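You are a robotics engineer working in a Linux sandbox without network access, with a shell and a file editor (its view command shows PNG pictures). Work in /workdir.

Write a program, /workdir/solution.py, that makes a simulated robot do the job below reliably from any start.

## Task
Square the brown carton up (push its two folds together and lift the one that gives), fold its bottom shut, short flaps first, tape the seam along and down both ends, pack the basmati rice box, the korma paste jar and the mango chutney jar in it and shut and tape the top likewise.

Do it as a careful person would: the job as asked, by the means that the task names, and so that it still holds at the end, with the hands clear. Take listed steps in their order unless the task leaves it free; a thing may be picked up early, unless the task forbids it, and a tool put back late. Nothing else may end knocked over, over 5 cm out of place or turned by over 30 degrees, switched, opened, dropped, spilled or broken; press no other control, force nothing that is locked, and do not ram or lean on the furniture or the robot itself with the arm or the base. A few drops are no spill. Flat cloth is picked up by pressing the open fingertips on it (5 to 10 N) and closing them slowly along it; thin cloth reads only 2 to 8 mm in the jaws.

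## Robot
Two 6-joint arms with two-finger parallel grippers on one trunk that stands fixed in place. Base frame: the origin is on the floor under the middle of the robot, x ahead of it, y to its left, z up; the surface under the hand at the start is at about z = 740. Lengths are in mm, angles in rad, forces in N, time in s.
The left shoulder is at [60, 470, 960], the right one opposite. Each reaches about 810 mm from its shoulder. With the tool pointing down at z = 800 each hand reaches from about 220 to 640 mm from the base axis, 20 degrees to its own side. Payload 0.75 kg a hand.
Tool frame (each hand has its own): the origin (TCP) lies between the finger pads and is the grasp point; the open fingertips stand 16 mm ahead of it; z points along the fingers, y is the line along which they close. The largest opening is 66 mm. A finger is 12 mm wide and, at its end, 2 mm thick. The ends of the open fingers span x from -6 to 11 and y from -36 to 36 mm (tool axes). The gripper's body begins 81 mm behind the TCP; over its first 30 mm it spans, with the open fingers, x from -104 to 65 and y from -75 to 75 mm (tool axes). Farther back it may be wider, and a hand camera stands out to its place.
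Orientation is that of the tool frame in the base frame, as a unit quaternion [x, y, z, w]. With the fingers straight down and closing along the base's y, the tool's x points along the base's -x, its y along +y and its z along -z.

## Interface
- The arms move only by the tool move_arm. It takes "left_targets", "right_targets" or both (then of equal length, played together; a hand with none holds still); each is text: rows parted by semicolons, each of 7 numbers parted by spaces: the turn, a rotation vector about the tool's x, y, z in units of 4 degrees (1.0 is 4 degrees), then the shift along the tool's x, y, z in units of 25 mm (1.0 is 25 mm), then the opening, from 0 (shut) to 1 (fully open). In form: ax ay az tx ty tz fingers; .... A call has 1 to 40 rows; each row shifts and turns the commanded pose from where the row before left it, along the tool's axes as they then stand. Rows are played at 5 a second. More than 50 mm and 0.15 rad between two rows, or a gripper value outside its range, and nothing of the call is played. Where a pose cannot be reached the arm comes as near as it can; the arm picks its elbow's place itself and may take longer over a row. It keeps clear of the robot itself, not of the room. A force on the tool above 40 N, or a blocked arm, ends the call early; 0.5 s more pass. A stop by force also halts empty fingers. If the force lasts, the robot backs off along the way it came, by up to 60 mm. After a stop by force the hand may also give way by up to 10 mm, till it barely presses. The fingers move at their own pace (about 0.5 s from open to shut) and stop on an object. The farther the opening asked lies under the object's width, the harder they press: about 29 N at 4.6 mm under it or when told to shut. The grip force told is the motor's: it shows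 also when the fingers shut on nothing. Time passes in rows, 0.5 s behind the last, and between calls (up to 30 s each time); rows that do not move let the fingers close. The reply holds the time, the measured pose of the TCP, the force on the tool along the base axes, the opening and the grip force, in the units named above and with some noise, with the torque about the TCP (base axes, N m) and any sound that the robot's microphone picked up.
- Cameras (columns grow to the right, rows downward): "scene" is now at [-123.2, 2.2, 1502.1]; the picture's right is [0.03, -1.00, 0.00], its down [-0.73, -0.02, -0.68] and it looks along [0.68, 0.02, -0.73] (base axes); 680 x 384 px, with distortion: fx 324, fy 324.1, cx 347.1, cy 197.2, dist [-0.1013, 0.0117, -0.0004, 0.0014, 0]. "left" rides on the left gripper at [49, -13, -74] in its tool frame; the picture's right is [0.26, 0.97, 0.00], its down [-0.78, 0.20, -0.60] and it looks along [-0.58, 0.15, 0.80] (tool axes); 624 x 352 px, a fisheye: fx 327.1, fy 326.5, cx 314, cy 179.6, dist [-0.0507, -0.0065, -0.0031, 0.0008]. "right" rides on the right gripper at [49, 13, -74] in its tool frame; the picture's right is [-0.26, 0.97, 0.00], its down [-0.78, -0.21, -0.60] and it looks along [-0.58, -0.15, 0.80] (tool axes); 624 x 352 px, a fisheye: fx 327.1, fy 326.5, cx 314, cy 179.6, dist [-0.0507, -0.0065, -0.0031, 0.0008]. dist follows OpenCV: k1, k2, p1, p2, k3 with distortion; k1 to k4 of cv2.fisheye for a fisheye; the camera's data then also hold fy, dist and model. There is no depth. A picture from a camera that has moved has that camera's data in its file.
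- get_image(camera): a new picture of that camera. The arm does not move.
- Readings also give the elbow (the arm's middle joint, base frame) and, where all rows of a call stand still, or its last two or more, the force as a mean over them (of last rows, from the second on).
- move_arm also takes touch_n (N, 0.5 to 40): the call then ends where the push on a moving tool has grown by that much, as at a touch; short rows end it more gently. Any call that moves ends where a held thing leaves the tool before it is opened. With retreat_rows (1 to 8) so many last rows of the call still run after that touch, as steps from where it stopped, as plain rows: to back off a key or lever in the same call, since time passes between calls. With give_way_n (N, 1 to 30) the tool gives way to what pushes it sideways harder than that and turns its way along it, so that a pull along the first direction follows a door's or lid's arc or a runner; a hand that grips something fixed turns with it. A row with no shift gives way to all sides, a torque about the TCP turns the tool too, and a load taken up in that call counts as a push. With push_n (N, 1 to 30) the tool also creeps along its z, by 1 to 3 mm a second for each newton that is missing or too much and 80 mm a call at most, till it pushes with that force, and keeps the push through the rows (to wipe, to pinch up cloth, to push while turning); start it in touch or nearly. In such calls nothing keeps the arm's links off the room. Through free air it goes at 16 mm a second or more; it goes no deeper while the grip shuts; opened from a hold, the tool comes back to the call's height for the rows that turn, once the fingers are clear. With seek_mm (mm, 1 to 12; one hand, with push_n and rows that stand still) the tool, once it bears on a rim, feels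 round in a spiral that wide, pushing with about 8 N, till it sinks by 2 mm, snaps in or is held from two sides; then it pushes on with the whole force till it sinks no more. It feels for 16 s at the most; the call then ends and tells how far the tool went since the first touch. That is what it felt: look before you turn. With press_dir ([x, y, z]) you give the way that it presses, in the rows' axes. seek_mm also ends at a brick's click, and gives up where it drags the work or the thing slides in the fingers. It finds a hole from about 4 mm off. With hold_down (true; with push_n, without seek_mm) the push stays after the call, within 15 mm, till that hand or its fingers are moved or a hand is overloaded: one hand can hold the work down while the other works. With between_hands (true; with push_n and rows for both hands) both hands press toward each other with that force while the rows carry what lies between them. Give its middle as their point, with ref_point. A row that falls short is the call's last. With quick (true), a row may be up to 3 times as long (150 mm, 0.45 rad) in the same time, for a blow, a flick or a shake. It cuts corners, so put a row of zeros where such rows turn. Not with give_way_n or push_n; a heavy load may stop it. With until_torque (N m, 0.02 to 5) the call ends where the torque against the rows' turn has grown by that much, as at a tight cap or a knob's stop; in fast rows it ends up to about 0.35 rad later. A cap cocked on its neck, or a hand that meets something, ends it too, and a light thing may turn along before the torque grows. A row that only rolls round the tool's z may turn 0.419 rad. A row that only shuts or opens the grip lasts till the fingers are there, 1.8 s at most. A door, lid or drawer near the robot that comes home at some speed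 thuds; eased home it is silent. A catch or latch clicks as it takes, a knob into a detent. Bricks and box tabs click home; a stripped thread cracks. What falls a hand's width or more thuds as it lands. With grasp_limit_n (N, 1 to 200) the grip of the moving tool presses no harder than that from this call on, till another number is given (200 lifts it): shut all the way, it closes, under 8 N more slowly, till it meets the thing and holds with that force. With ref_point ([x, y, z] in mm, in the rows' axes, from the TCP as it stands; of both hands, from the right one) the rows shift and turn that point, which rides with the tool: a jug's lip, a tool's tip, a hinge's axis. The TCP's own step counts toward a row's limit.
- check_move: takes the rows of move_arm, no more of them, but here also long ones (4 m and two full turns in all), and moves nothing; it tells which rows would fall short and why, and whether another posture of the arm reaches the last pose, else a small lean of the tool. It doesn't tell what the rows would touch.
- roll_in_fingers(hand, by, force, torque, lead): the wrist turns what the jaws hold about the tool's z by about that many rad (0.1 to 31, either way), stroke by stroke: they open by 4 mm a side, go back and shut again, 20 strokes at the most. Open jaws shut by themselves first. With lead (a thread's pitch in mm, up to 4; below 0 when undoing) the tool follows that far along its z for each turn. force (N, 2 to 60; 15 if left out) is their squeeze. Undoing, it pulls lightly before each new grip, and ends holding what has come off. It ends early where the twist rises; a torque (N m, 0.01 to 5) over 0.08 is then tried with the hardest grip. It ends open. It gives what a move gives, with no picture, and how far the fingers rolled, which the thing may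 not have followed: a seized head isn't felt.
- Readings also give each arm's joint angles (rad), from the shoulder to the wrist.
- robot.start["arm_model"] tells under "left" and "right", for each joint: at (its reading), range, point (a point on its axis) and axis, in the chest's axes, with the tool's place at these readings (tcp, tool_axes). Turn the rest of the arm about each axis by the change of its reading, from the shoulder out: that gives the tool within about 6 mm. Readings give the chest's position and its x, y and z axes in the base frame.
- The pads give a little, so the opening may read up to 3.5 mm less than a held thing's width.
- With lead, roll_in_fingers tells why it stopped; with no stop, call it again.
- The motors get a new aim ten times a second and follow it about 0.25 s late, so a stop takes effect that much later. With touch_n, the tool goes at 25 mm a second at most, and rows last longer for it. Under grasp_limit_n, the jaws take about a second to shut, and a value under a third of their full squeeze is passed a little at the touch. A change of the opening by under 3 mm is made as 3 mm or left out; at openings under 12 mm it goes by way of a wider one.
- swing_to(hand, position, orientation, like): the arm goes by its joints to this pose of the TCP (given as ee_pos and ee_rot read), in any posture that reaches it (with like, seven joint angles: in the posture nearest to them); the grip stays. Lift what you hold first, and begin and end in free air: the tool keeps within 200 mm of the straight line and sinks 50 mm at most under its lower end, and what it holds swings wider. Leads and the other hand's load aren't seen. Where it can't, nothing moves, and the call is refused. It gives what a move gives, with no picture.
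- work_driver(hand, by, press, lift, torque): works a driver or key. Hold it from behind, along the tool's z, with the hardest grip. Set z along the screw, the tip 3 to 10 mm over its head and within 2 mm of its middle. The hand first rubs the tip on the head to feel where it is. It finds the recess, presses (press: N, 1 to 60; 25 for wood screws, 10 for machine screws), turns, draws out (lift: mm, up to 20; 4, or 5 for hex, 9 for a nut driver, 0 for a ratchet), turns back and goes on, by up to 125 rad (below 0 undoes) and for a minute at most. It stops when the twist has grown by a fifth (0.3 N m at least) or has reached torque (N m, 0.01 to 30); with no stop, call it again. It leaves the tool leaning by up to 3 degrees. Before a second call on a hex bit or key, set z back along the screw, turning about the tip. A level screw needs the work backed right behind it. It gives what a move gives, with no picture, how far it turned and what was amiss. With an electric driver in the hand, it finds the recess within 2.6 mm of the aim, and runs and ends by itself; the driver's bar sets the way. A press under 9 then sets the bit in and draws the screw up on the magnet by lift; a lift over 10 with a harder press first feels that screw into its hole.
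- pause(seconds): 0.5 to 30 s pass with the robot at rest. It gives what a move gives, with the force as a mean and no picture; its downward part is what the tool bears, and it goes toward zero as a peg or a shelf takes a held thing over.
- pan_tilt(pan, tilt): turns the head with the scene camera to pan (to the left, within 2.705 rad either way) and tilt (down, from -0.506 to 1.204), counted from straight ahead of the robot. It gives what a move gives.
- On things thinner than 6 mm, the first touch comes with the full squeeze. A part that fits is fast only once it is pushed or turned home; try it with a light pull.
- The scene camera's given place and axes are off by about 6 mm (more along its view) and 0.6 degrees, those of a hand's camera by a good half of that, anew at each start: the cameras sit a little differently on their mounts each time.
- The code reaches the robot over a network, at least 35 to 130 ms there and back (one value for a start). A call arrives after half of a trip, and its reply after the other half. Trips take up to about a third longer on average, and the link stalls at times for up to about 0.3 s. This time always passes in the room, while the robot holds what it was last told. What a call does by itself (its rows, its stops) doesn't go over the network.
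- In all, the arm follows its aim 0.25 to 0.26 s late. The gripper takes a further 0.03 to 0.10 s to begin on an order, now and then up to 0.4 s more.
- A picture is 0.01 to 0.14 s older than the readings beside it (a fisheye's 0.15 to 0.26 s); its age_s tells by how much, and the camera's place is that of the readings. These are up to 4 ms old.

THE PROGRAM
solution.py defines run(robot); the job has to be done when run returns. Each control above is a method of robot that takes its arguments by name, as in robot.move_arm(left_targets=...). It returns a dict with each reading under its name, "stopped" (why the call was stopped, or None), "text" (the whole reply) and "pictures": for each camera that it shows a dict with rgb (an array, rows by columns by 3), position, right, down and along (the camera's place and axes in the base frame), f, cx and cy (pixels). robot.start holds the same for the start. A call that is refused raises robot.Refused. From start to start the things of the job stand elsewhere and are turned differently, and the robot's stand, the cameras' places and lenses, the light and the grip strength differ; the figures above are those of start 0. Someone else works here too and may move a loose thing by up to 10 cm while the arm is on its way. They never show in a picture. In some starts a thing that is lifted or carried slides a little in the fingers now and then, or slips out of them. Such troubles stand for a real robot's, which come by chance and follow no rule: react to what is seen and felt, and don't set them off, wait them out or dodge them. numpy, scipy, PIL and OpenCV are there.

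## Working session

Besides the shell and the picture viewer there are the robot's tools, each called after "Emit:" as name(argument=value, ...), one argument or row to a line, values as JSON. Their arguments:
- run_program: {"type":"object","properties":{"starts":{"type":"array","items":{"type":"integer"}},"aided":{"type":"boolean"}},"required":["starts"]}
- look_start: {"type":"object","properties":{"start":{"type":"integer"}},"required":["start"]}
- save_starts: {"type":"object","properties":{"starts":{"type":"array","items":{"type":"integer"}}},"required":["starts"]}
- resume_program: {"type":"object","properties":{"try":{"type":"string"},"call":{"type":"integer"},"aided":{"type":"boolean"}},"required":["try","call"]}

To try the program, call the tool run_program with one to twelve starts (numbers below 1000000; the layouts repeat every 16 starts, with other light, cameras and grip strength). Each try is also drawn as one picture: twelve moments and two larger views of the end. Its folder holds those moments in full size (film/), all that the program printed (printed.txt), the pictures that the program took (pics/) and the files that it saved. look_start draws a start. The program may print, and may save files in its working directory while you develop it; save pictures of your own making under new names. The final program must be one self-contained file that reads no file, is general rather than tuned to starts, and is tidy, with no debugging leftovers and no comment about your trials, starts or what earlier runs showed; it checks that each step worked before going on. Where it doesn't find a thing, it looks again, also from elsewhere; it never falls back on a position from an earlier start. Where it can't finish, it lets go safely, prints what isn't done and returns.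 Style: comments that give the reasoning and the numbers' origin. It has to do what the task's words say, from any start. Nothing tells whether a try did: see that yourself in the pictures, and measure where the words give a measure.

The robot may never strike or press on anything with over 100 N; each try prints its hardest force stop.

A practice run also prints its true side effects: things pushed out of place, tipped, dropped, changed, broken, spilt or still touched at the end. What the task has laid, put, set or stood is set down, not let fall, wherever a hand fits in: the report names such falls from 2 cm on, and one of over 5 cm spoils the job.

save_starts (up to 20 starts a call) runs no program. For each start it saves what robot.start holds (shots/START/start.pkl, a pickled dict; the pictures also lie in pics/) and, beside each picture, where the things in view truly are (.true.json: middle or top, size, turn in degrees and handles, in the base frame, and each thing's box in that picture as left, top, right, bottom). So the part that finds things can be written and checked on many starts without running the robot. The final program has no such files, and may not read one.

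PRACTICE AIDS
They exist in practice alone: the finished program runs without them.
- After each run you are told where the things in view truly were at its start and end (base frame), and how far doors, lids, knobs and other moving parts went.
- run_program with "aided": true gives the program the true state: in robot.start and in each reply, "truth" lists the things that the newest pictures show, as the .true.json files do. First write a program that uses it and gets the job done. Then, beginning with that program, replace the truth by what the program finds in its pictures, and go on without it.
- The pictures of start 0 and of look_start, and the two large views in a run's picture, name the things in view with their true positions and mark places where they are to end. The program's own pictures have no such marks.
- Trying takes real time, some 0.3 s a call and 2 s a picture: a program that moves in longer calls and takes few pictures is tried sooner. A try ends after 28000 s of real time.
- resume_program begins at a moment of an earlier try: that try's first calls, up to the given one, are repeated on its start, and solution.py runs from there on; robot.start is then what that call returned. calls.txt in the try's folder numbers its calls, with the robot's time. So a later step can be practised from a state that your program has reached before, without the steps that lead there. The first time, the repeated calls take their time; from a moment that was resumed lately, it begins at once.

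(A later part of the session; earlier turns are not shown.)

```bash
cd /workdir && cat src/a_head.py src/b_arms.py
```

```text
"""Squares the brown carton, shuts and tapes its bottom, packs it, and shuts and tapes its top.

Lengths are in mm and angles in degrees, in the robot's base frame.
"""
from collections import Counter, namedtuple
from contextlib import suppress
from itertools import product

import cv2
import numpy as np
from scipy import ndimage, spatial
from scipy.spatial.transform import Rotation

X, Y, Z = np.eye(3)
HANDS = ("left", "right")
SIDE = {"left": 1, "right": -1}
TABLE = 740.0


class Setback(Exception):
    """A step did not go as planned; the job lets go, looks again and goes on from what it sees."""


class Slip(Setback):
    """Something that the jaws held has left them."""


class GiveUp(Exception):
    """The job cannot be carried on."""


# ------------------------------------------------------------------------------------------------
# Geometry
# ------------------------------------------------------------------------------------------------

def vec(*numbers):
    return np.array(numbers, float)


def norm(v):
    return float(np.linalg.norm(v))


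def unit(v):
    return np.asarray(v, float) / np.linalg.norm(v)


def level(v):
    return vec(v[0], v[1], 0)


def sin(degrees):
    return np.sin(np.radians(degrees))


def cos(degrees):
    return np.cos(np.radians(degrees))


def heading(degrees):
    return vec(cos(degrees), sin(degrees), 0)


def bearing(v):
    return float(np.degrees(np.arctan2(v[1], v[0])))


def wrap(degrees, period=360):
    return (degrees + period / 2) % period - period / 2


def turn(axis, degrees):
    return Rotation.from_rotvec(unit(axis) * np.radians(degrees)).as_matrix()


def angle_between(first, second):
    return float(np.degrees(Rotation.from_matrix(first.T @ second).magnitude()))


def tool_axes(fingers, jaws):
    """The tool's axes with its fingers along one direction, closing as nearly as may be along another."""
    z = unit(fingers)
    y = unit(jaws - z * (jaws @ z))
    return np.column_stack([np.cross(y, z), y, z])


class Frame:
    """A place on the table. w points along the bearing psi and u a quarter turn to the left of it.

    For the carton, u runs along its long walls toward the left hand's end, w away from the robot.
    """

    def __init__(self, centre, psi):
        self.c, self.psi = level(centre), float(psi)
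        self.w, self.u = heading(psi), heading(psi + 90)

    def at(self, u, w, z):
        return self.c + u * self.u + w * self.w + z * Z

    def local(self, point):
        d = point - self.c
        return vec(d @ self.u, d @ self.w, d[2])

    def near(self, other, mm, degrees):
        return norm(self.c - other.c) <= mm and abs(wrap(self.psi - other.psi)) <= degrees


# ------------------------------------------------------------------------------------------------
# The arms
# ------------------------------------------------------------------------------------------------

# Sizes from robot.start["arm_model"]. The upper arm is cranked by 60 mm over its 300 mm.
SHOULDER = {h: vec(60, 470 * SIDE[h], 960) for h in HANDS}
UPPER_ARM, FOREARM, WRIST_TO_TCP = 305.9, 300.0, 199.7
CRANK = np.degrees(np.arctan2(60, 300))
JOINT_LOW = vec(-172, -102, 4, -172, -103, -173)
JOINT_HIGH = vec(172, 69.5, 176, 172, 124, 173)
# From shoulder to wrist. A straighter arm magnifies its joints' friction till the robot stops it for force.
STRETCH, FULL_STRETCH = 575, 597
TIP = 16             # the fingertips stand this far ahead of the TCP
OPENING = 66
DOWN = tool_axes(-Z, Y)


class Pose(namedtuple("Pose", "p axes grip", defaults=[None])):
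    """The TCP's place, the tool's axes and the opening (0 to 1; None leaves it as it is)."""

    def shifted(self, step):
        return self._replace(p=self.p + step)

    def turned(self, axis, degrees, pivot=np.zeros(3)):
        """Turned about a point that is given in the tool's axes."""
        axes = turn(axis, degrees) @ self.axes
        return Pose(self.p + (self.axes - axes) @ pivot, axes, self.grip)

    def gripping(self, grip):
        return self._replace(grip=grip)


# Straight ahead of each shoulder the arms hide nothing of the work from the head's camera.
HOME = {h: Pose(vec(300, 470 * SIDE[h], 1060), DOWN) for h in HANDS}


def stretch(hand, pose):
    return norm(pose.p - WRIST_TO_TCP * pose.axes[:, 2] - SHOULDER[hand])


def joints_for(hand, pose, limit=FULL_STRETCH):
    """Waist, shoulder, elbow, roll, pitch and twist for a pose, with the elbow up; None if too far."""
    d = pose.p - WRIST_TO_TCP * pose.axes[:, 2] - SHOULDER[hand]
    length = norm(d)
    if length > limit:
        return None
    ahead = unit(level(d))
    side = np.cross(Z, ahead)
    rise = np.arctan2(d[2], d @ ahead) + np.arccos(
        min(1, (UPPER_ARM ** 2 + length ** 2 - FOREARM ** 2) / (2 * UPPER_ARM * length)))
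    fore = unit(d - UPPER_ARM * (ahead * np.cos(rise) + Z * np.sin(rise)))
    shoulder = 90 - np.degrees(rise) - CRANK
    elbow = 90 - np.degrees(np.arctan2(fore[2], fore @ ahead)) - shoulder
    _, y, z = pose.axes.T
    up = np.cross(fore, side)
    roll = np.arctan2(z @ side, -(z @ up))
    hinge = side * np.cos(roll) + up * np.sin(roll)
    pitch = np.arccos(np.clip(fore @ z, -1, 1))
    twist = np.arctan2(np.cross(hinge, y) @ z, hinge @ y)
    return vec(bearing(ahead), shoulder, elbow, *np.degrees([roll, pitch, twist]))


def pose_for(hand, joints):
    waist, shoulder, elbow, roll, pitch, twist = joints
    ahead, side = heading(waist), heading(waist + 90)
    upper = ahead * sin(shoulder + CRANK) + Z * cos(shoulder + CRANK)
    fore = ahead * sin(shoulder + elbow) + Z * cos(shoulder + elbow)
    up = np.cross(fore, side)
    z = fore * cos(pitch) + (side * sin(roll) - up * cos(roll)) * sin(pitch)
    hinge = side * cos(roll) + up * sin(roll)
    y = hinge * cos(twist) + np.cross(z, hinge) * sin(twist)
    return Pose(SHOULDER[hand] + UPPER_ARM * upper + FOREARM * fore + WRIST_TO_TCP * z, tool_axes(z, y))


def bent(hand, pose, angles):
    """The pose that the arm takes when each of its joints turns by a further angle."""
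    return pose_for(hand, joints_for(hand, pose, np.inf) + angles).gripping(pose.grip)


def within_reach(hand, pose, axis=None, limit=STRETCH, pivot=np.zeros(3)):
    """The pose, leaned (about the given axis, else toward the shoulder) till the arm reaches it."""
    if axis is None:
        axis = np.cross(pose.axes[:, 2], SHOULDER[hand] - pose.p)
    for degrees in range(60):
        leaned = min((pose.turned(axis, sign * degrees, pivot) for sign in (1, -1)),
                     key=lambda option: stretch(hand, option))
        if stretch(hand, leaned) <= limit and joints_for(hand, leaned)[1] <= 66:
            return leaned
    raise Setback(f"the {hand} hand cannot reach {pose.p.round()}")


def either_way(hand, pose, twist):
    """The jaws grip alike after half a turn: the way round that leaves the last joint nearer to twist."""
    def miss(option):
        return abs(joints_for(hand, within_reach(hand, option))[5] - twist)
    return min((pose, pose._replace(axes=pose.axes @ turn(Z, 180))), key=miss)


def fingers_at(hand, tip, outward, lean, camera, grip=0):
    """Fingertips at a point, the wrist leaned outward, the hand's camera turned from there by so many degrees."""
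    x = turn(Z, camera) @ outward
    axes = turn(np.cross(Z, outward), lean) @ tool_axes(-Z, np.cross(-Z, x))
    return within_reach(hand, Pose(tip - TIP * axes[:, 2], axes, grip))


def overreach(hand, point, force):
    """How far beyond a point the soft arm must aim to push on it with a force (N).

    The waist gives about 0.75 degrees per N m and shoulder and elbow a third of that; along the
    arm only the wrist gives.
    """
    out = level(point - SHOULDER[hand])
    lever = out @ out / 1000
    ahead = unit(out)
    side = np.cross(Z, ahead)
    return (side * (force @ side) * (0.013 * lever + 0.3) + ahead * (force @ ahead) * 0.3
            + Z * force[2] * (0.0045 * lever + 0.2))


class Arms:
    """Moves the arms by absolute poses. The robot takes steps from its last aim, so that is kept here.

    Each joint truly stands some degrees from its reading. All poses outside this class are true ones.
    """

    def __init__(self, robot):
        self.robot, self.reply = robot, robot.start
        self.offsets = {h: np.zeros(6) for h in HANDS}
        self.aim = {h: self.measured(h).gripping(min(1, self.width(h) / OPENING)) for h in HANDS}

    def call(self, control, **arguments):
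        try:
            reply = getattr(self.robot, control)(**arguments)
        except self.robot.Refused as refusal:
            raise Setback(f"{control} was refused: {refusal}") from None
        if "left_ee_pos" in reply:
            self.reply = reply
        return reply

    def reading(self, hand):
        return Pose(vec(*self.reply[hand + "_ee_pos"]), Rotation.from_quat(self.reply[hand + "_ee_rot"]).as_matrix())

    def measured(self, hand):
        return bent(hand, self.reading(hand), self.offsets[hand])

    def as_read(self, hand, pose):
        return bent(hand, pose, -self.offsets[hand])

    def width(self, hand):
        return self.reply[hand + "_width"]

    def holds(self, hand):
        return self.aim[hand].grip == 0 and self.width(hand) > 1.5

    def force(self, hand):
        return vec(*self.reply[hand + "_contact_force"])

    def heard(self, sound):
        return sound in (self.reply.get("heard") or "")

    def play(self, paths, **options):
        """Plays a pose a row for each hand. A call that ends early is a setback."""
        for hand, path in paths.items():
            joints = [joints_for(hand, pose) for pose in path]
            if any(q is None or (q < JOINT_LOW).any() or (q > JOINT_HIGH).any() for q in joints):
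                raise Setback(f"the {hand} arm cannot follow its way to {path[-1].p.round()}")
        for first in range(0, max(map(len, paths.values())), 40):
            rows = {}
            for hand, path in paths.items():
                lines = []
                for pose in path[first:first + 40]:
                    pose = pose.gripping(self.aim[hand].grip if pose.grip is None else pose.grip)
                    start, end = self.as_read(hand, self.aim[hand]), self.as_read(hand, pose)
                    spin = np.degrees(Rotation.from_matrix(start.axes.T @ end.axes).as_rotvec()) / 4
                    shift = start.axes.T @ (end.p - start.p) / 25
                    lines.append(" ".join(f"{n:.4f}" for n in (*spin, *shift, pose.grip)))
                    self.aim[hand] = pose
                rows[hand + "_targets"] = ";".join(lines)
            reply = self.call("move_arm", **rows, **options)
            if reply["stopped"] or "out of reach" in reply["text"] or "clear of" in reply["text"]:
                for hand in paths:
                    self.aim[hand] = self.measured(hand).gripping(self.aim[hand].grip)
                why = reply["stopped"] or "an arm fell short of its way"
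                raise Slip(why) if "left the tool" in why else Setback(why)

    def glide(self, ways, step=30, spin=6, rest=0, **options):
        """Straight lines through each hand's pose or poses, the hands abreast, at most step mm and spin degrees a row."""
        ways = {h: [way] if isinstance(way, Pose) else way for h, way in ways.items()}
        paths = {h: [self.aim[h]] for h in ways}
        for goals in zip(*ways.values()):
            legs = [(paths[h][-1], goal) for h, goal in zip(ways, goals)]
            count = int(np.ceil(max(max(norm(b.p - a.p) / step, angle_between(a.axes, b.axes) / spin, 1)
                                    for a, b in legs)))
            for hand, (a, b) in zip(ways, legs):
                swing = Rotation.from_matrix(a.axes.T @ b.axes).as_rotvec()
                paths[hand] += [Pose(a.p + (b.p - a.p) * t, a.axes @ Rotation.from_rotvec(swing * t).as_matrix(), b.grip)
                                for t in np.arange(1, count + 1) / count]
        self.play({h: path[1:] + path[-1:] * rest for h, path in paths.items()}, **options)

    def shift(self, steps, **options):
        self.glide({h: self.aim[h].shifted(step) for h, step in steps.items()}, **options)

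    def raised(self, hand, height):
        """The hand's aim, straight up to at least this height, leaned if the arm needs that."""
        return within_reach(hand, self.aim[hand].shifted(Z * max(0, height - self.aim[hand].p[2])))

    def grip(self, openings):
        """Four still rows let the fingers get there."""
        self.glide({h: self.aim[h].gripping(opening) for h, opening in openings.items()}, rest=3)

    def let_go(self, openings):
        """Takes the sideways strain out of the arms first, or they would spring off and take a light thing along."""
        self.glide({h: [self.aim[h].shifted(level(self.measured(h).p - self.aim[h].p)).gripping(grip)
                        for grip in (self.aim[h].grip, opening)] for h, opening in openings.items()}, rest=3)

    def swing(self, goals, step=42, spin=7.5):
        """Through free air by the joints, which takes a long turn of the tool the way round that the wrist allows."""
        ends = {h: (joints_for(h, self.aim[h]), joints_for(h, goal)) for h, goal in goals.items()}
        if any(q is None for pair in ends.values() for q in pair):
            raise Setback("a pose is out of reach")
        count = 1
        while True:
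            paths = {h: [pose_for(h, a + (b - a) * t).gripping(goals[h].grip) for t in np.linspace(0, 1, count + 1)]
                     for h, (a, b) in ends.items()}
            if all(norm(b.p - a.p) < step and angle_between(a.axes, b.axes) < spin
                   for path in paths.values() for a, b in zip(path, path[1:])):
                return self.play({h: path[1:] for h, path in paths.items()})
            count += 1 + count // 6

    def put_at(self, hand, pose):
        """The robot's own joint move. Its aim is absolute, so it also mends ours after stops and pushes."""
        goal, sign = self.as_read(hand, pose), -SIDE[hand]
        waist, shoulder, elbow, roll, pitch, twist = np.radians(joints_for(hand, goal, np.inf))
        self.call("swing_to", hand=hand, position=goal.p.tolist(),
                  orientation=Rotation.from_matrix(goal.axes).as_quat().tolist(),
                  like=[float(q) for q in (sign * waist, shoulder, 0, elbow, sign * roll, pitch, sign * twist)])
        self.aim[hand] = pose.gripping(self.aim[hand].grip)

    def settle(self, points, weights=(1, 1, 0), within=5):
        """Weight and friction leave the tool off its aim: move the aim by the miss. Friction swallows less than 5 mm."""
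        for _ in range(2):
            misses = {h: (point - self.measured(h).p) * weights for h, point in points.items()}
            misses = {h: miss for h, miss in misses.items() if norm(miss) > within}
            if not misses:
                return
            self.shift(misses, step=8, rest=1)

    def set_down(self, heights, doubt=4):
        """Lowers hands, which should come to bear within doubt mm of those heights, till they stop following their aim."""
        self.shift({h: Z * min(0, z + 9 - self.measured(h).p[2]) for h, z in heights.items()}, step=8, rest=1)
        sinking = list(heights)
        free = {h: self.force(h)[2] for h in heights}
        for _ in range(11):
            before = {h: self.measured(h).p[2] for h in sinking}
            self.shift({h: -4 * Z for h in sinking}, rest=1)
            borne = {h: self.force(h)[2] - max(free[h], 4) for h in sinking}
            # Well above the table, a hand that stands still is more likely held by its joints' friction.
            sinking = [h for h in sinking if (borne[h] < 14 if before[h] > heights[h] + doubt
                                              else borne[h] < 5 and before[h] - self.measured(h).p[2] > 1.5)]
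            if not sinking:
                return
        raise Setback(f"the {sinking[0]} hand does not come down where the table should be")

    @staticmethod
    def aside(hand, pose, height):
        """A pose over the work and nearer to the hand's shoulder, where the tool can turn clear of the other hand."""
        p = pose.p + 110 * unit(level(SHOULDER[hand] - pose.p))
        return within_reach(hand, pose._replace(p=vec(p[0], p[1], max(p[2], height))))

    def come(self, goals, height):
        """From home to poses over the work, whose highest part the fingertips clear at the given height."""
        self.swing({h: self.aside(h, goal, height) for h, goal in goals.items()})
        self.glide({h: [within_reach(h, goal.shifted(Z * max(0, height - goal.p[2]))), goal]
                    for h, goal in goals.items()}, step=25, rest=1)

    def leave(self, hands, height):
        """Straight up to the given height, aside and home."""
        ways = {}
        for hand in hands:
            over = self.raised(hand, height)
            ways[hand] = [over, self.aside(hand, over, height)]
        self.glide(ways, step=20)
        for hand in hands:
            self.put_at(hand, HOME[hand])
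```

```bash
cd /workdir && sed -n 330,700p src/e_job.py
```

```text
    def draw_nearer(self, name, room):
        """Slides a good 80 mm toward the arm, along the roomiest way, by the fingertips pressed on its top."""
        arms, good = self.arms, self.goods[name]
        toward, middles = unit(level(SHOULDER["left"] - good.p)), np.array(discs(name, *good))
        way = max((turn(Z, spin) @ toward for spin in (0, 20, -20, 40, -40)),
                  key=lambda way: min(45, *room(middles + 40 * way), *room(middles + 80 * way)))
        tip = level(middles[np.argmax(middles @ toward)]) + GOOD_TOP * Z

        def on_top(ahead, up):
            pose = Pose(tip + ahead * way + (up + TIP) * Z, tool_axes(-Z, toward), 0)
            return within_reach("left", pose, limit=FULL_STRETCH - 10, pivot=TIP * Z)

        self.handled, hover = name, on_top(0, 35)
        arms.swing({"left": on_top(40, 150)})
        arms.glide({"left": hover}, step=15, rest=1)
        arms.glide({"left": on_top(0, 0)}, step=5, rest=1)
        if arms.measured("left").p[2] < on_top(0, -8).p[2]:
            raise Setback(f"the {name} is not under the fingertips")
        arms.glide({"left": [on_top(80, 4), on_top(80, 130)]}, step=6)
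        arms.put_at("left", HOME["left"])
        self.handled, self.goods[name] = None, good._replace(p=good.p + 70 * way)

    def make_room(self):
        name = min(filter(self.in_the_way, self.goods), key=lambda n: norm(self.goods[n].p - SHOULDER["left"]))
        room = self.eyes.room(name, self.goods)
        if self.beyond_grasp(name):
            return self.draw_nearer(name, room)
        spot = self.parking(name, room)
        lean, height = self.pick(name)
        # A leaned grip must keep its lean; turn it so that the wrist stays bent, off its singular straight.
        plain = self.grip_on(name, spot)
        options = [Pose(plain.p, turn(Z, spin) @ plain.axes @ lean)
                   for spin in ((0, 180) if name == RICE else (0, 60, -60, 120, -120))]

        def awkward(pose):
            q = joints_for("left", pose)
            if q is None or (pose.p - 104 * pose.axes[:, 0])[0] < 200:
                return 1e3
            return abs(q[5]) / 10 + max(0, abs(q[5]) - 160) * 10 + max(0, 25 - q[4]) * 2

        self.parked[name] = spot
        self.put(Pose(spot.p + TABLE * Z, min(options, key=awkward).axes), height, TABLE + 175)
        self.goods[name] = spot
        self.arms.put_at("left", HOME["left"])

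    # Each good's place (u, w), and where it is lowered, well clear of the others. The third of the
    # carton at the right end stays empty, for the right flap is creased through it.
    PLACES = {RICE: ((50, 0), (50, 0)), KORMA: ((12, -35), (-20, -20)), MANGO: ((12, 35), (-40, 24))}

    def pack(self):
        name, frame = next(iter(self.goods)), self.carton.frame
        if not self.in_carton(self.goods[name].p):
            _, height = self.pick(name)
            (u, w), entry = self.PLACES[name]
            # The gripper's long side points to the carton's middle.
            grip = Pose(frame.at(u, w, TABLE + 2 * CARD + height), tool_axes(-Z, frame.u * np.sign(w or 1)))
            foot = (either_way("left", grip, 0) if name == RICE else grip).shifted(-height * Z)
            self.put(foot, height, TABLE + 275, frame.at(*entry, 0) - level(foot.p))
            self.arms.put_at("left", HOME["left"])
        self.packed.append(name)

    # --- squaring up ---------------------------------------------------------------------------

    @staticmethod
    def at_folds(frame, shear=0, push=0, gap=0, up=0, jaws=13):
        """Fingertips at the lying carton's folds, pushing them together with so many N.

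        Each hand stands on the table with one corner of its fingertips, and is leaned so that the
        opposite corner is as high as the crease: 3.5 mm at the left fold, 8.7 mm at the right one.
        The right jaws are turned by 45 degrees, for a tip's edge would wedge itself into the crease.
        The left hand leans farther as the left wall rises toward it.
        """
        corner = (jaws / 2 + 8) * cos(45) * (frame.u * cos(25) + Z * sin(25))
        fold = {"left": frame.at(112 + gap, 0, TABLE + 1 + up),
                "right": frame.at(-110 - 152 * cos(shear) - gap, 0, TABLE + 152 * sin(shear) + up)
                + 2 * corner[2] * Z - corner}
        line = unit(fold["left"] - fold["right"])
        hold = {"left": (frame.u, np.interp(shear, (55, 85), (37, 47)), 90), "right": (-frame.u, 25, -45, jaws / OPENING)}
        share = {"left": -0.65, "right": 1}
        return lambda hand: fingers_at(
            hand, fold[hand] + overreach(hand, fold[hand], share[hand] * push * line), *hold[hand])

    def land_at_folds(self, frame, hands, **hold):
        """Feels for the table beside the folds; gives what to add to each hand's poses to be level with it."""
        arms = self.arms
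        hover, beside = (self.at_folds(frame, gap=15, up=up, **hold) for up in (30, 0))
        arms.come({h: hover(h) for h in hands}, TABLE + 160)
        arms.settle({h: hover(h).p for h in hands})
        self.confirm()
        arms.set_down({h: beside(h).p[2] + 2 for h in hands})
        return {h: Z * (arms.measured(h).p[2] - beside(h).p[2]) for h in hands}

    def through(self, offsets, *ways, **options):
        self.arms.glide({h: [way(h).shifted(offset) for way in ways] for h, offset in offsets.items()}, **options)

    def drag(self, frame, place, spots):
        """Slides the flat carton by fingertips pressed on it, at so many mm along it for each hand."""
        arms = self.arms

        def on_top(frame, up):
            tips = {h: frame.at(u, 0, TABLE + 11 + up) for h, u in spots.items()}
            return {h: fingers_at(h, tip, unit(level(SHOULDER[h] - tip)), 8, -90 * SIDE[h], grip=0.5)
                    for h, tip in tips.items()}

        hover = on_top(frame, 25)
        arms.come(hover, TABLE + 160)
        arms.settle({h: pose.p for h, pose in hover.items()})
        self.confirm()
        self.expect(frame=place)
        arms.set_down({h: pose.p[2] for h, pose in on_top(frame, 0).items()})
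        sunk = {h: Z * (arms.aim[h].p[2] - pose.p[2]) for h, pose in on_top(frame, 0).items()}
        # The arms trail their aim by some 12 mm under this drag, and the fingertips slip by a third of a turn.
        beyond = Frame(place.c + (place.c - frame.c) * 12 / max(12, norm(place.c - frame.c)),
                       place.psi + (place.psi - frame.psi) / 2)
        stages = [Frame(frame.c + (beyond.c - frame.c) * t, frame.psi + (beyond.psi - frame.psi) * t)
                  for t in np.linspace(0, 1, 5)] + [Frame(place.c, beyond.psi)]
        arms.glide({h: [on_top(stage, 0)[h].shifted(sunk[h]) for stage in stages] for h in spots},
                   step=5, spin=2, rest=1, push_n=3)
        arms.leave(list(spots), TABLE + 160)

    def fetch(self):
        """Brings the flat carton to where both hands work well; with one hand while the left cannot reach it."""
        frame = self.carton.frame
        if norm(level(frame.at(70, 0, 0) - SHOULDER["left"])) < 640:
            self.drag(frame, self.lying_at, {"left": 75, "right": -135})
        else:
            self.drag(frame, Frame(self.lying_at.at(12, -10, 0), frame.psi), {"right": -75})

    def span(self):
        left, right = (pose.p + TIP * pose.axes[:, 2] for pose in map(self.arms.measured, HANDS))
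        return norm(left - right)

    def close_in(self, frame, hold):
        """The left tip stays on the table, and the right one slides the carton up to it.

        A fingertip pushed along the table can dig in, so its aim never leads by more than 10 N, and rises if it sticks.
        """
        arms = self.arms
        offsets = self.land_at_folds(frame, HANDS, **hold)
        offsets["right"] += 4 * Z
        for _ in range(8):
            before = self.span()
            aim = arms.aim["right"]
            ahead = 22 + frame.u @ (arms.measured("right").p - aim.p)
            height = self.at_folds(frame, **hold)("right").p[2] + offsets["right"][2]
            arms.shift({"right": ahead * frame.u + (height - aim.p[2]) * Z}, step=7, rest=1)
            if before - self.span() < 4:
                if self.span() < 380 + hold["jaws"] / 2:
                    break
                offsets["right"] += 2 * Z
        for hand in HANDS:
            offsets[hand] += frame.u * (frame.u @ (arms.measured(hand).p - self.at_folds(frame, **hold)(hand).p))
        return offsets

    def open_up(self):
        """Flat, the walls are a toggle only 3 mm off its dead point, which gives only to a push right at the creases.

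        Each further try opens the right jaws differently, which moves their corner up or down the crease.
        """
        jaws, push = ((13, 19), (17.5, 23), (8.5, 23), (13, 26))[(self.tries["open_up"] - 1) % 4]
        frame, hold = self.carton.frame, dict(jaws=jaws)
        offsets = self.close_in(frame, hold)

        def stage(shear, push=0, **more):
            return self.at_folds(frame, shear, push, **hold, **more)

        self.through(offsets, stage(0, 14), step=7, rest=1)
        flat = self.span()
        self.through(offsets, stage(8, push), stage(12, push), step=6, rest=3)
        self.through(offsets, stage(20, 0.85 * push), stage(36, 14), step=6, rest=2)
        self.look_past_hands(frame=Frame(frame.at(offsets["left"] @ frame.u, 0, 0), frame.psi), shear=22)
        # Opened by 30 degrees, the folds are 12 mm nearer to each other.
        if self.carton.shear > 14 and 8 < flat - self.span() < 45:
            self.through(offsets, stage(48, 9), stage(62, 7), stage(76, 6), stage(90, 5), step=8, spin=3, rest=2)
            self.through(offsets, stage(75, 3), stage(58, 1), stage(42), step=12, spin=4)
            self.through(offsets, stage(40, gap=45, up=15), step=12, rest=1)
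        else:
            self.through(offsets, stage(15, 8), stage(0, 5), stage(0, gap=10, up=15), step=7)
        self.carton = self.carton._replace(shear=2)
        self.expect(shear=28)
        self.arms.leave(HANDS, TABLE + 200)

    def stand_up(self):
        """Takes the carton by the raised bottom flap and stands it on its top flaps.

        Jaws that shut at a slant would press it flat again, so they tilt it about its far edge as they shut.
        """
        arms, frame, shear = self.arms, self.carton.frame, self.carton.shear
        length, height = 2 * HALF_WALL + FLAP + 50, 6 + 150 * sin(shear)

        def flap(tilt, up=0):
            return frame.at(-150 * cos(shear), HALF_WALL + FLAP - length * cos(tilt) + 0.5 * height * sin(tilt),
                            TABLE + length * sin(tilt) + height * cos(tilt) + up)

        before = pinching(frame, flap(0, 32) - 32 * frame.w, 50).gripping(1)
        arms.swing({"right": before.shifted(110 * Z)})
        arms.glide({"right": before}, step=20)
        self.confirm()
        self.expect(stance=BOTTOM_UP, frame=STANDING_AT, shear=shear + 6)
        arms.glide({"right": pinching(frame, flap(0, 7), 44)}, step=10, spin=3, rest=1)
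        for tilt, pitch, opening in ((3, 42, 0.5), (10, 35, 0.3), (17, 28, 0.15), (22, 24, 0)):
            for _ in range(4):
                # The robot takes a flap that lies across the jaws for held, and for lost when it turns with them.
                with suppress(Slip):
                    arms.glide({"right": pinching(frame, flap(tilt, 14), pitch).gripping(opening)},
                               step=8, spin=3, rest=0 if opening else 3)
                    break
        if arms.width("right") < 1.5:
            raise Setback("the bottom flap is not in the jaws")
        stand = STANDING_AT.at(-75 * cos(shear), 75 * sin(shear), HINGE[BOTTOM_UP] + 62)
        arms.glide({"right": [pinching(frame, flap(22, 75), 45), pinching(frame, flap(22, 105) + 15 * frame.w, 65),
                              pinching(STANDING_AT, stand + 50 * Z, 90)]}, step=15, spin=4, rest=1)
        arms.set_down({"right": stand[2] + 12}, doubt=13)
        arms.let_go({"right": 0.45})
        arms.leave(["right"], TABLE + 300)

    def pinch_short_flaps(self):
        """Takes both upper short flaps; gives the hands' poses for any place and shear of the carton."""
        arms, carton = self.arms, self.carton
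        hinge = HINGE[BOTTOM_UP] - SHORT_DROP
        # The inner fingers go down the middle of the wedge between a short flap and its long neighbour.
        slope = np.tan(np.radians(min(carton.shear, 45)))
        aside = np.clip(46 / slope - HALF_SHORT, 0, 38)
        opening = np.clip((HALF_SHORT + aside) * slope, 32, 52 if carton.shear < 60 else OPENING) / OPENING

        def plain(frame, shear, s, angle=0):
            jaws = heading(frame.psi + shear)
            return Pose(frame.at(s * HALF_LONG, 0, hinge + 70 * cos(angle))
                        + s * (aside * np.cross(jaws, Z) - 70 * sin(angle) * jaws), tool_axes(-Z, jaws))

        # The way round that leaves the wrists free for the quarter turn of squaring up.
        spin = both(lambda h, s: plain(STANDING_AT, 42, s).axes.T @ either_way(h, plain(STANDING_AT, 42, s), 60).axes)

        def poses(frame, shear, up=0, flaps=(0, 0)):
            def pose(h, s):
                p, axes, _ = plain(frame, shear, s, flaps[HANDS.index(h)])
                return within_reach(h, Pose(p + up * Z, axes @ spin[h]), axes[:, 1])
            return both(pose)

        hover = poses(carton.frame, carton.shear, 45, carton.flaps)
        arms.come({h: pose.gripping(opening) for h, pose in hover.items()}, hinge + 115)
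        self.confirm()
        arms.glide(poses(carton.frame, carton.shear, 0, carton.flaps), step=10, rest=1)
        if max(carton.flaps[:2]) > 5:
            arms.glide(poses(carton.frame, carton.shear), step=8, rest=1)
        arms.grip({h: 0 for h in HANDS})
        if min(map(arms.width, HANDS)) < 1.5:
            raise Setback("a short flap is not in the jaws")
        self.carton = carton._replace(flaps=(0,) * 8)
        return poses

    # The carton is moved this high above the table, on which the flaps that it stands on would catch and bend.
    CLEAR = 18

    def steer(self, poses, heights):
        """Stands the pinched carton square on its place. The pads give in twist, so the eyes have the last word."""
        arms, aim, across = self.arms, WORK, WORK.psi + 93
        for _ in range(4):
            arms.glide({h: [arms.raised(h, over.p[2]), over, over.shifted(Z * (heights[h] + 2 - over.p[2]))]
                        for h, over in poses(aim, across - aim.psi, self.CLEAR).items()}, step=8, spin=3, rest=1)
            frame = self.look_past_hands(frame=WORK, shear=90)
            if frame.near(WORK, 7, 2) and abs(self.carton.shear - 90) < 2.5:
                break
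            aim = Frame(aim.c + WORK.c - frame.c, aim.psi + WORK.psi - frame.psi)
            across += WORK.psi - frame.psi + 0.7 * (90 - self.carton.shear)

    def square(self):
        """Card springs back, so the corners are bent as far past square as they go."""
        arms, poses = self.arms, self.pinch_short_flaps()
        heights = {h: arms.measured(h).p[2] for h in HANDS}
        self.expect(frame=WORK, shear=85)
        halfway = Frame((STANDING_AT.c + WORK.c) / 2, WORK.psi / 2)
        ways = [poses(frame, shear, self.CLEAR) for frame, shear in
                ((self.carton.frame, self.carton.shear), (STANDING_AT, 90), (STANDING_AT, 146))]
        arms.glide({h: [way[h] for way in ways] for h in HANDS}, step=12, spin=4, rest=2)
        arms.glide(poses(halfway, 146 - halfway.psi, self.CLEAR), step=12, spin=4)
        self.steer(poses, heights)

    # --- flaps ---------------------------------------------------------------------------------

    # A fingertip's way round a short flap: the flap's angle, the radius, the hand's lean, the push in N.
    FOLD_IN = ((20, 64, 20, 3), (40, 62, 20, 4), (55, 60, 20, 3.5))
    FOLD_DOWN = ((75, 59, 20, 1), (95, 58, 20))
    CREASE = ((120, 55, 14), (145, 50, 6), (165, 46, 0, -1), (190, 46, 0, -2))
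    BACK_OUT = ((150, 46, 4), (115, 50, 12), (65, 52, 15))

    def let_crease_set(self):
        """Let go at once, a short flap would spring up to 83 degrees and jam the long ones; held, it sets 7 more."""
        self.arms.call("pause", seconds=30)

    def catch_up(self, frame):
        """A stiff crease holds the soft right arm back, and a fingertip that bears down on a steep flap jams."""
        arms = self.arms
        newton = overreach("right", arms.aim["right"].p, frame.u)
        goal = arms.aim["right"].p - self.FOLD_IN[-1][-1] * newton
        for _ in range(5):
            # This far behind its goal, the fingertip has the flap at 45 degrees.
            if frame.u @ (goal - arms.measured("right").p) < 14:
                return
            arms.shift({"right": 1.5 * newton}, rest=1)
        raise Setback("the right flap does not fold")

    def fold_short_bottom(self):
        """Let go, the squared carton springs back by some 10 degrees, and then its short flaps jam on the long ones.

        So the left hand presses it on the table, while the outer one of the right fingers pushes
        the right flap far enough in to keep it square.
        """
        begun = max(self.carton.flaps[:2]) > 50
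        if begun:
            self.slide_home(25, 8)
        else:
            self.square()
        arms, frame, high = self.arms, self.carton.frame, HINGE[BOTTOM_UP] + 120
        aside = frame.local(arms.aim["right"].p)[1]

        def way(hand, *stages, **more):
            return [on_short_flap(hand, frame, BOTTOM_UP, *stage, **more) for stage in stages]

        def by_outer_finger(*stages):
            poses = []
            for jaws, *stage in stages:
                pose, = way("right", stage, gap=3, aside=np.interp(stage[0], (40, 95), (aside, 0)) * frame.w)
                inward = pose.axes[:, 1] * np.sign(pose.axes[:, 1] @ frame.u)
                poses.append(pose.shifted(jaws / 2 * inward).gripping(jaws / OPENING))
            return poses

        if begun:
            arms.come({h: way(h, (0, 64, 20), gap=48)[0] for h in HANDS}, high)
            arms.glide({h: way(h, *self.FOLD_IN) for h in HANDS}, step=7)
            self.catch_up(frame)
            arms.glide({h: way(h, *self.FOLD_DOWN) for h in HANDS}, step=7, spin=4)
        else:
            arms.shift({"left": Z * (arms.measured("left").p[2] - 2 - arms.aim["left"].p[2])
                        + overreach("left", arms.aim["left"].p, -3 * frame.u),
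                        "right": overreach("right", arms.aim["right"].p, 3 * frame.u)}, step=6, rest=1)
            self.expect(shear=85, flaps=(20, 36, 0, 0, 0, 0, 0, 0))
            # The jaws turn late, or the flap's edge would wedge itself against the inner finger.
            arms.glide({"right": by_outer_finger((14, 8, 56, 2, 3, -90), (32, 20, 58, 8, 4.5, -90),
                                                 (50, 40, 58, 15, 4.5, -95), (50, 55, 57, 20, 3.5, -105))},
                       step=7, spin=4, rest=1)
            self.catch_up(frame)
            # From under a steeper flap, the flap's spring would squeeze the light carton out once it is let go.
            arms.glide({"right": by_outer_finger((48, 72, 57, 20, 2, -118))}, step=7, spin=4, rest=1)
            arms.let_go({"left": 0.6, "right": 48 / OPENING})
            arms.glide({"left": arms.raised("left", high)}, step=14)
            arms.come({"left": way("left", (0, 64, 20), gap=48)[0]}, high)
            arms.glide({"left": way("left", *self.FOLD_IN)}, step=7, rest=1)
            arms.glide({"left": way("left", *self.FOLD_DOWN, (100, 57, 20)),
                        "right": by_outer_finger((44, 82, 57, 20, 1, -125), (30, 95, 57, 20), (0, 100, 57, 20))},
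                       step=7, spin=4, rest=2)
        self.expect(shear=90, flaps=(86, 86, 0, 0, 0, 0, 0, 0))
        arms.glide({h: way(h, *self.CREASE) for h in HANDS}, step=7, spin=4)
        self.let_crease_set()
        arms.glide({h: way(h, *self.BACK_OUT) for h in HANDS}, step=8, spin=4)
        arms.leave(HANDS, high)

    def fold_long_bottom(self):
        """Both at once, so that the light carton stays; a flap that is folded already is pressed down first to hold it."""
        self.slide_home(25, 8)
        arms, frame = self.arms, self.carton.frame
        begun = [hand for hand, angle in zip(("right", "left"), self.carton.flaps[2:4]) if angle >= 25]
        arms.come(both(lambda h, s: on_long_flap(h, frame, BOTTOM_UP, 0, gap=30)), HINGE[BOTTOM_UP] + 115)
        self.confirm()
        self.expect(flaps=(90, 90, 48, 48, 0, 0, 0, 0))
        for hands, last in ((begun, 112), ([hand for hand in HANDS if hand not in begun], 100)):
            if hands:
                arms.glide({h: [on_long_flap(h, frame, BOTTOM_UP, a) for a in (0, 20, 40, 60, 75, 90, last)] for h in hands},
                           step=7, rest=5)
        arms.glide(both(lambda h, s: on_long_flap(h, frame, BOTTOM_UP, 50, up=30)), step=10)
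```

```bash
cd /workdir && W=220 ./sl 104 2 4 157 | head -70; ls runs | tail -13
```

```text
== 2 make_room @39 t=82 real 145
 [42] room 0.1s: 
 [43] l [314 91 979] e[-2 2 -8] F[-5 9 -2] w65.9 | (436,-131) -27 lw=2
 [44] l [316 90 844] e[0 1 -1] F[1 -1 4] w65.9 | (436,-131) -27 lw=2
 [45] good_under_hand 0.1s: m [311.1 88.4 -0.9] -42 err [-2.9 1.4] 0 z 773 tilt 0
 [46] l [312 88 843] e[1 1 -2] F[2 -2 4] w65.9 | (436,-131) -27 lw=2
 [47] l [311 90 809] e[0 2 -2] F[0 -1 4] w65.9 | (436,-131) -27 lw=2
 [48] l [311 90 794] e[0 2 -3] F[2 -2 4] w65.9 | (436,-131) -27 lw=2
 [49] l [311 90 794] e[0 2 -3] F[0 1 6] w49.9 | (436,-131) -27 lw=2
 >>[50] heard: thud
 >>[50] stopped in row 8 (left hand): the held thing left the tool; the commanded pose is now the measured one
 [50] l [307 93 894] e[-4 5 -21] F[-2 3 -1] | (436,-131) -27 lw=2
make_room: stopped in row 8 (left hand): the held thing left the tool; the commanded pose is now the measured one
!! [50] stopped in row 8 (left hand): the held thing left the tool; the commanded pose is now the measured one :: play:291 < glide:305 < put:1421 < make_room:1573
 [52] l [307 92 1029] e[-1 0 -11] F[1 -1 -5] | (436,-131) -27 lw=2
 [53] r [299 -470 1052] e[-1 0 -8] F[-1 1 0] w65.9 | (436,-131) -27 lw=2
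 [54] l [302 469 1056] e[-6 377 16] F[8 0 4] | 
 [55] r [299 -470 1052] e[-1 0 -8] F[0 0 -3] w65.9 | 
-- @55
 carton score 674.26
 [56] carton 0.7s: lying [434.2 -124.5] psi -26.0 sh 2 flaps [0 0 0 0 0 0 0 0] | err [5.1 -4.4] 1.2 true sh 2 [0 0 0 0 0 0 0 0] tilt 0
== 3 right_good @55 t=104 real 166
 [58] room 0.1s: 
 [59] l [315 86 907] e[-2 7 -6] F[-6 8 2] w65.9 | (436,-131) -27 lw=2
 [62] l [273 21 905] e[-6 5 -8] F[-8 10 0] w65.9 | (436,-131) -27 lw=2
 [66] l [302 469 1056] e[23 453 144] F[7 0 3] w65.9 | 
-- @66
 carton score 669.30
 [67] carton 0.3s: lying [433.8 -124.4] psi -26.1 sh 2 flaps [0 0 0 0 0 0 0 0]
 rice box score 1.02
 korma jar score 0.98
 mango jar score 0.46 LOW
 [69] l [302 469 1056] e[2 -1 -4] F[8 -1 2] w65.9 | 
 mango jar score 0.35 LOW
 [71] l [415 332 1054] e[-5 2 -6] F[-8 3 -5] w65.9 | (436,-131) -27 
 mango jar score 0.42 LOW
 [73] l [298 238 1052] e[-2 -2 -8] F[7 -7 3] w65.9 | (436,-131) -27 
 mango jar score 0.23 LOW
 [75] l [359 64 1052] e[-1 4 -8] F[-9 12 -4] w65.9 | (436,-131) -27 lw=2
 mango jar score 0.50 LOW
look: the mango jar is nowhere to be seen
!! [76] the mango jar is nowhere to be seen :: goods:1143 < next_step:1301
 [78] l [359 64 1052] e[-1 4 -8] F[-8 10 -5] w65.9 | (436,-131) -27 lw=2
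 [79] r [299 -470 1052] e[-1 0 -8] F[0 0 -3] w65.9 | (436,-131) -27 lw=2
 [80] l [301 470 1057] e[-59 410 -3] F[6 0 4] w65.9 | 
 [81] r [299 -470 1052] e[-1 0 -8] F[1 0 -3] w65.9 | 
-- @81
 carton score 673.43
 [82] carton 0.7s: lying [434.1 -124.3] psi -26.1 sh 2 flaps [0 0 0 0 0 0 0 0]
 rice box score 1.02
 korma jar score 0.98
 mango jar score 0.45 LOW
 [84] l [301 470 1056] e[1 0 -4] F[8 -1 5] w65.9 | 
 mango jar score 0.39 LOW
 [86] l [417 331 1053] e[-3 1 -7] F[-8 4 -4] w65.9 | (436,-131) -27 
 mango jar score 0.42 LOW
 [88] l [302 243 1052] e[2 3 -8] F[8 -6 3] w65.9 | (436,-131) -27 
 mango jar score 0.28 LOW
 [90] l [358 61 1053] e[-2 1 -7] F[-9 11 -6] w65.9 | (436,-131) -27 lw=2
 mango jar score 0.49 LOW
look: the mango jar is nowhere to be seen
!! [91] the mango jar is nowhere to be seen :: goods:1143 < next_step:1301
 [93] l [359 60 1053] e[-1 0 -7] F[-8 10 -5] w65.9 | (436,-131) -27 lw=2
 [94] r [299 -470 1052] e[-1 0 -8] F[0 0 -3] w65.9 | (436,-131) -27 lw=2
 [95] l [301 469 1056] e[-59 409 -4] F[7 0 3] w65.9 | 
 [96] r [299 -470 1052] e[-1 0 -8] F[1 -1 -3] w65.9 | 
-- @96
 carton score 682.33
 [97] carton 0.7s: lying [433.7 -124.8] psi -25.8 sh 2 flaps [0 0 0 0 0 0 0 0]
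 rice box score 1.02
156_start86
157_start104
157_start105
157_start106
157_start107
157_start108
157_start109
157_start110
157_start111
157_start112
157_start113
157_start114
157_start115
```

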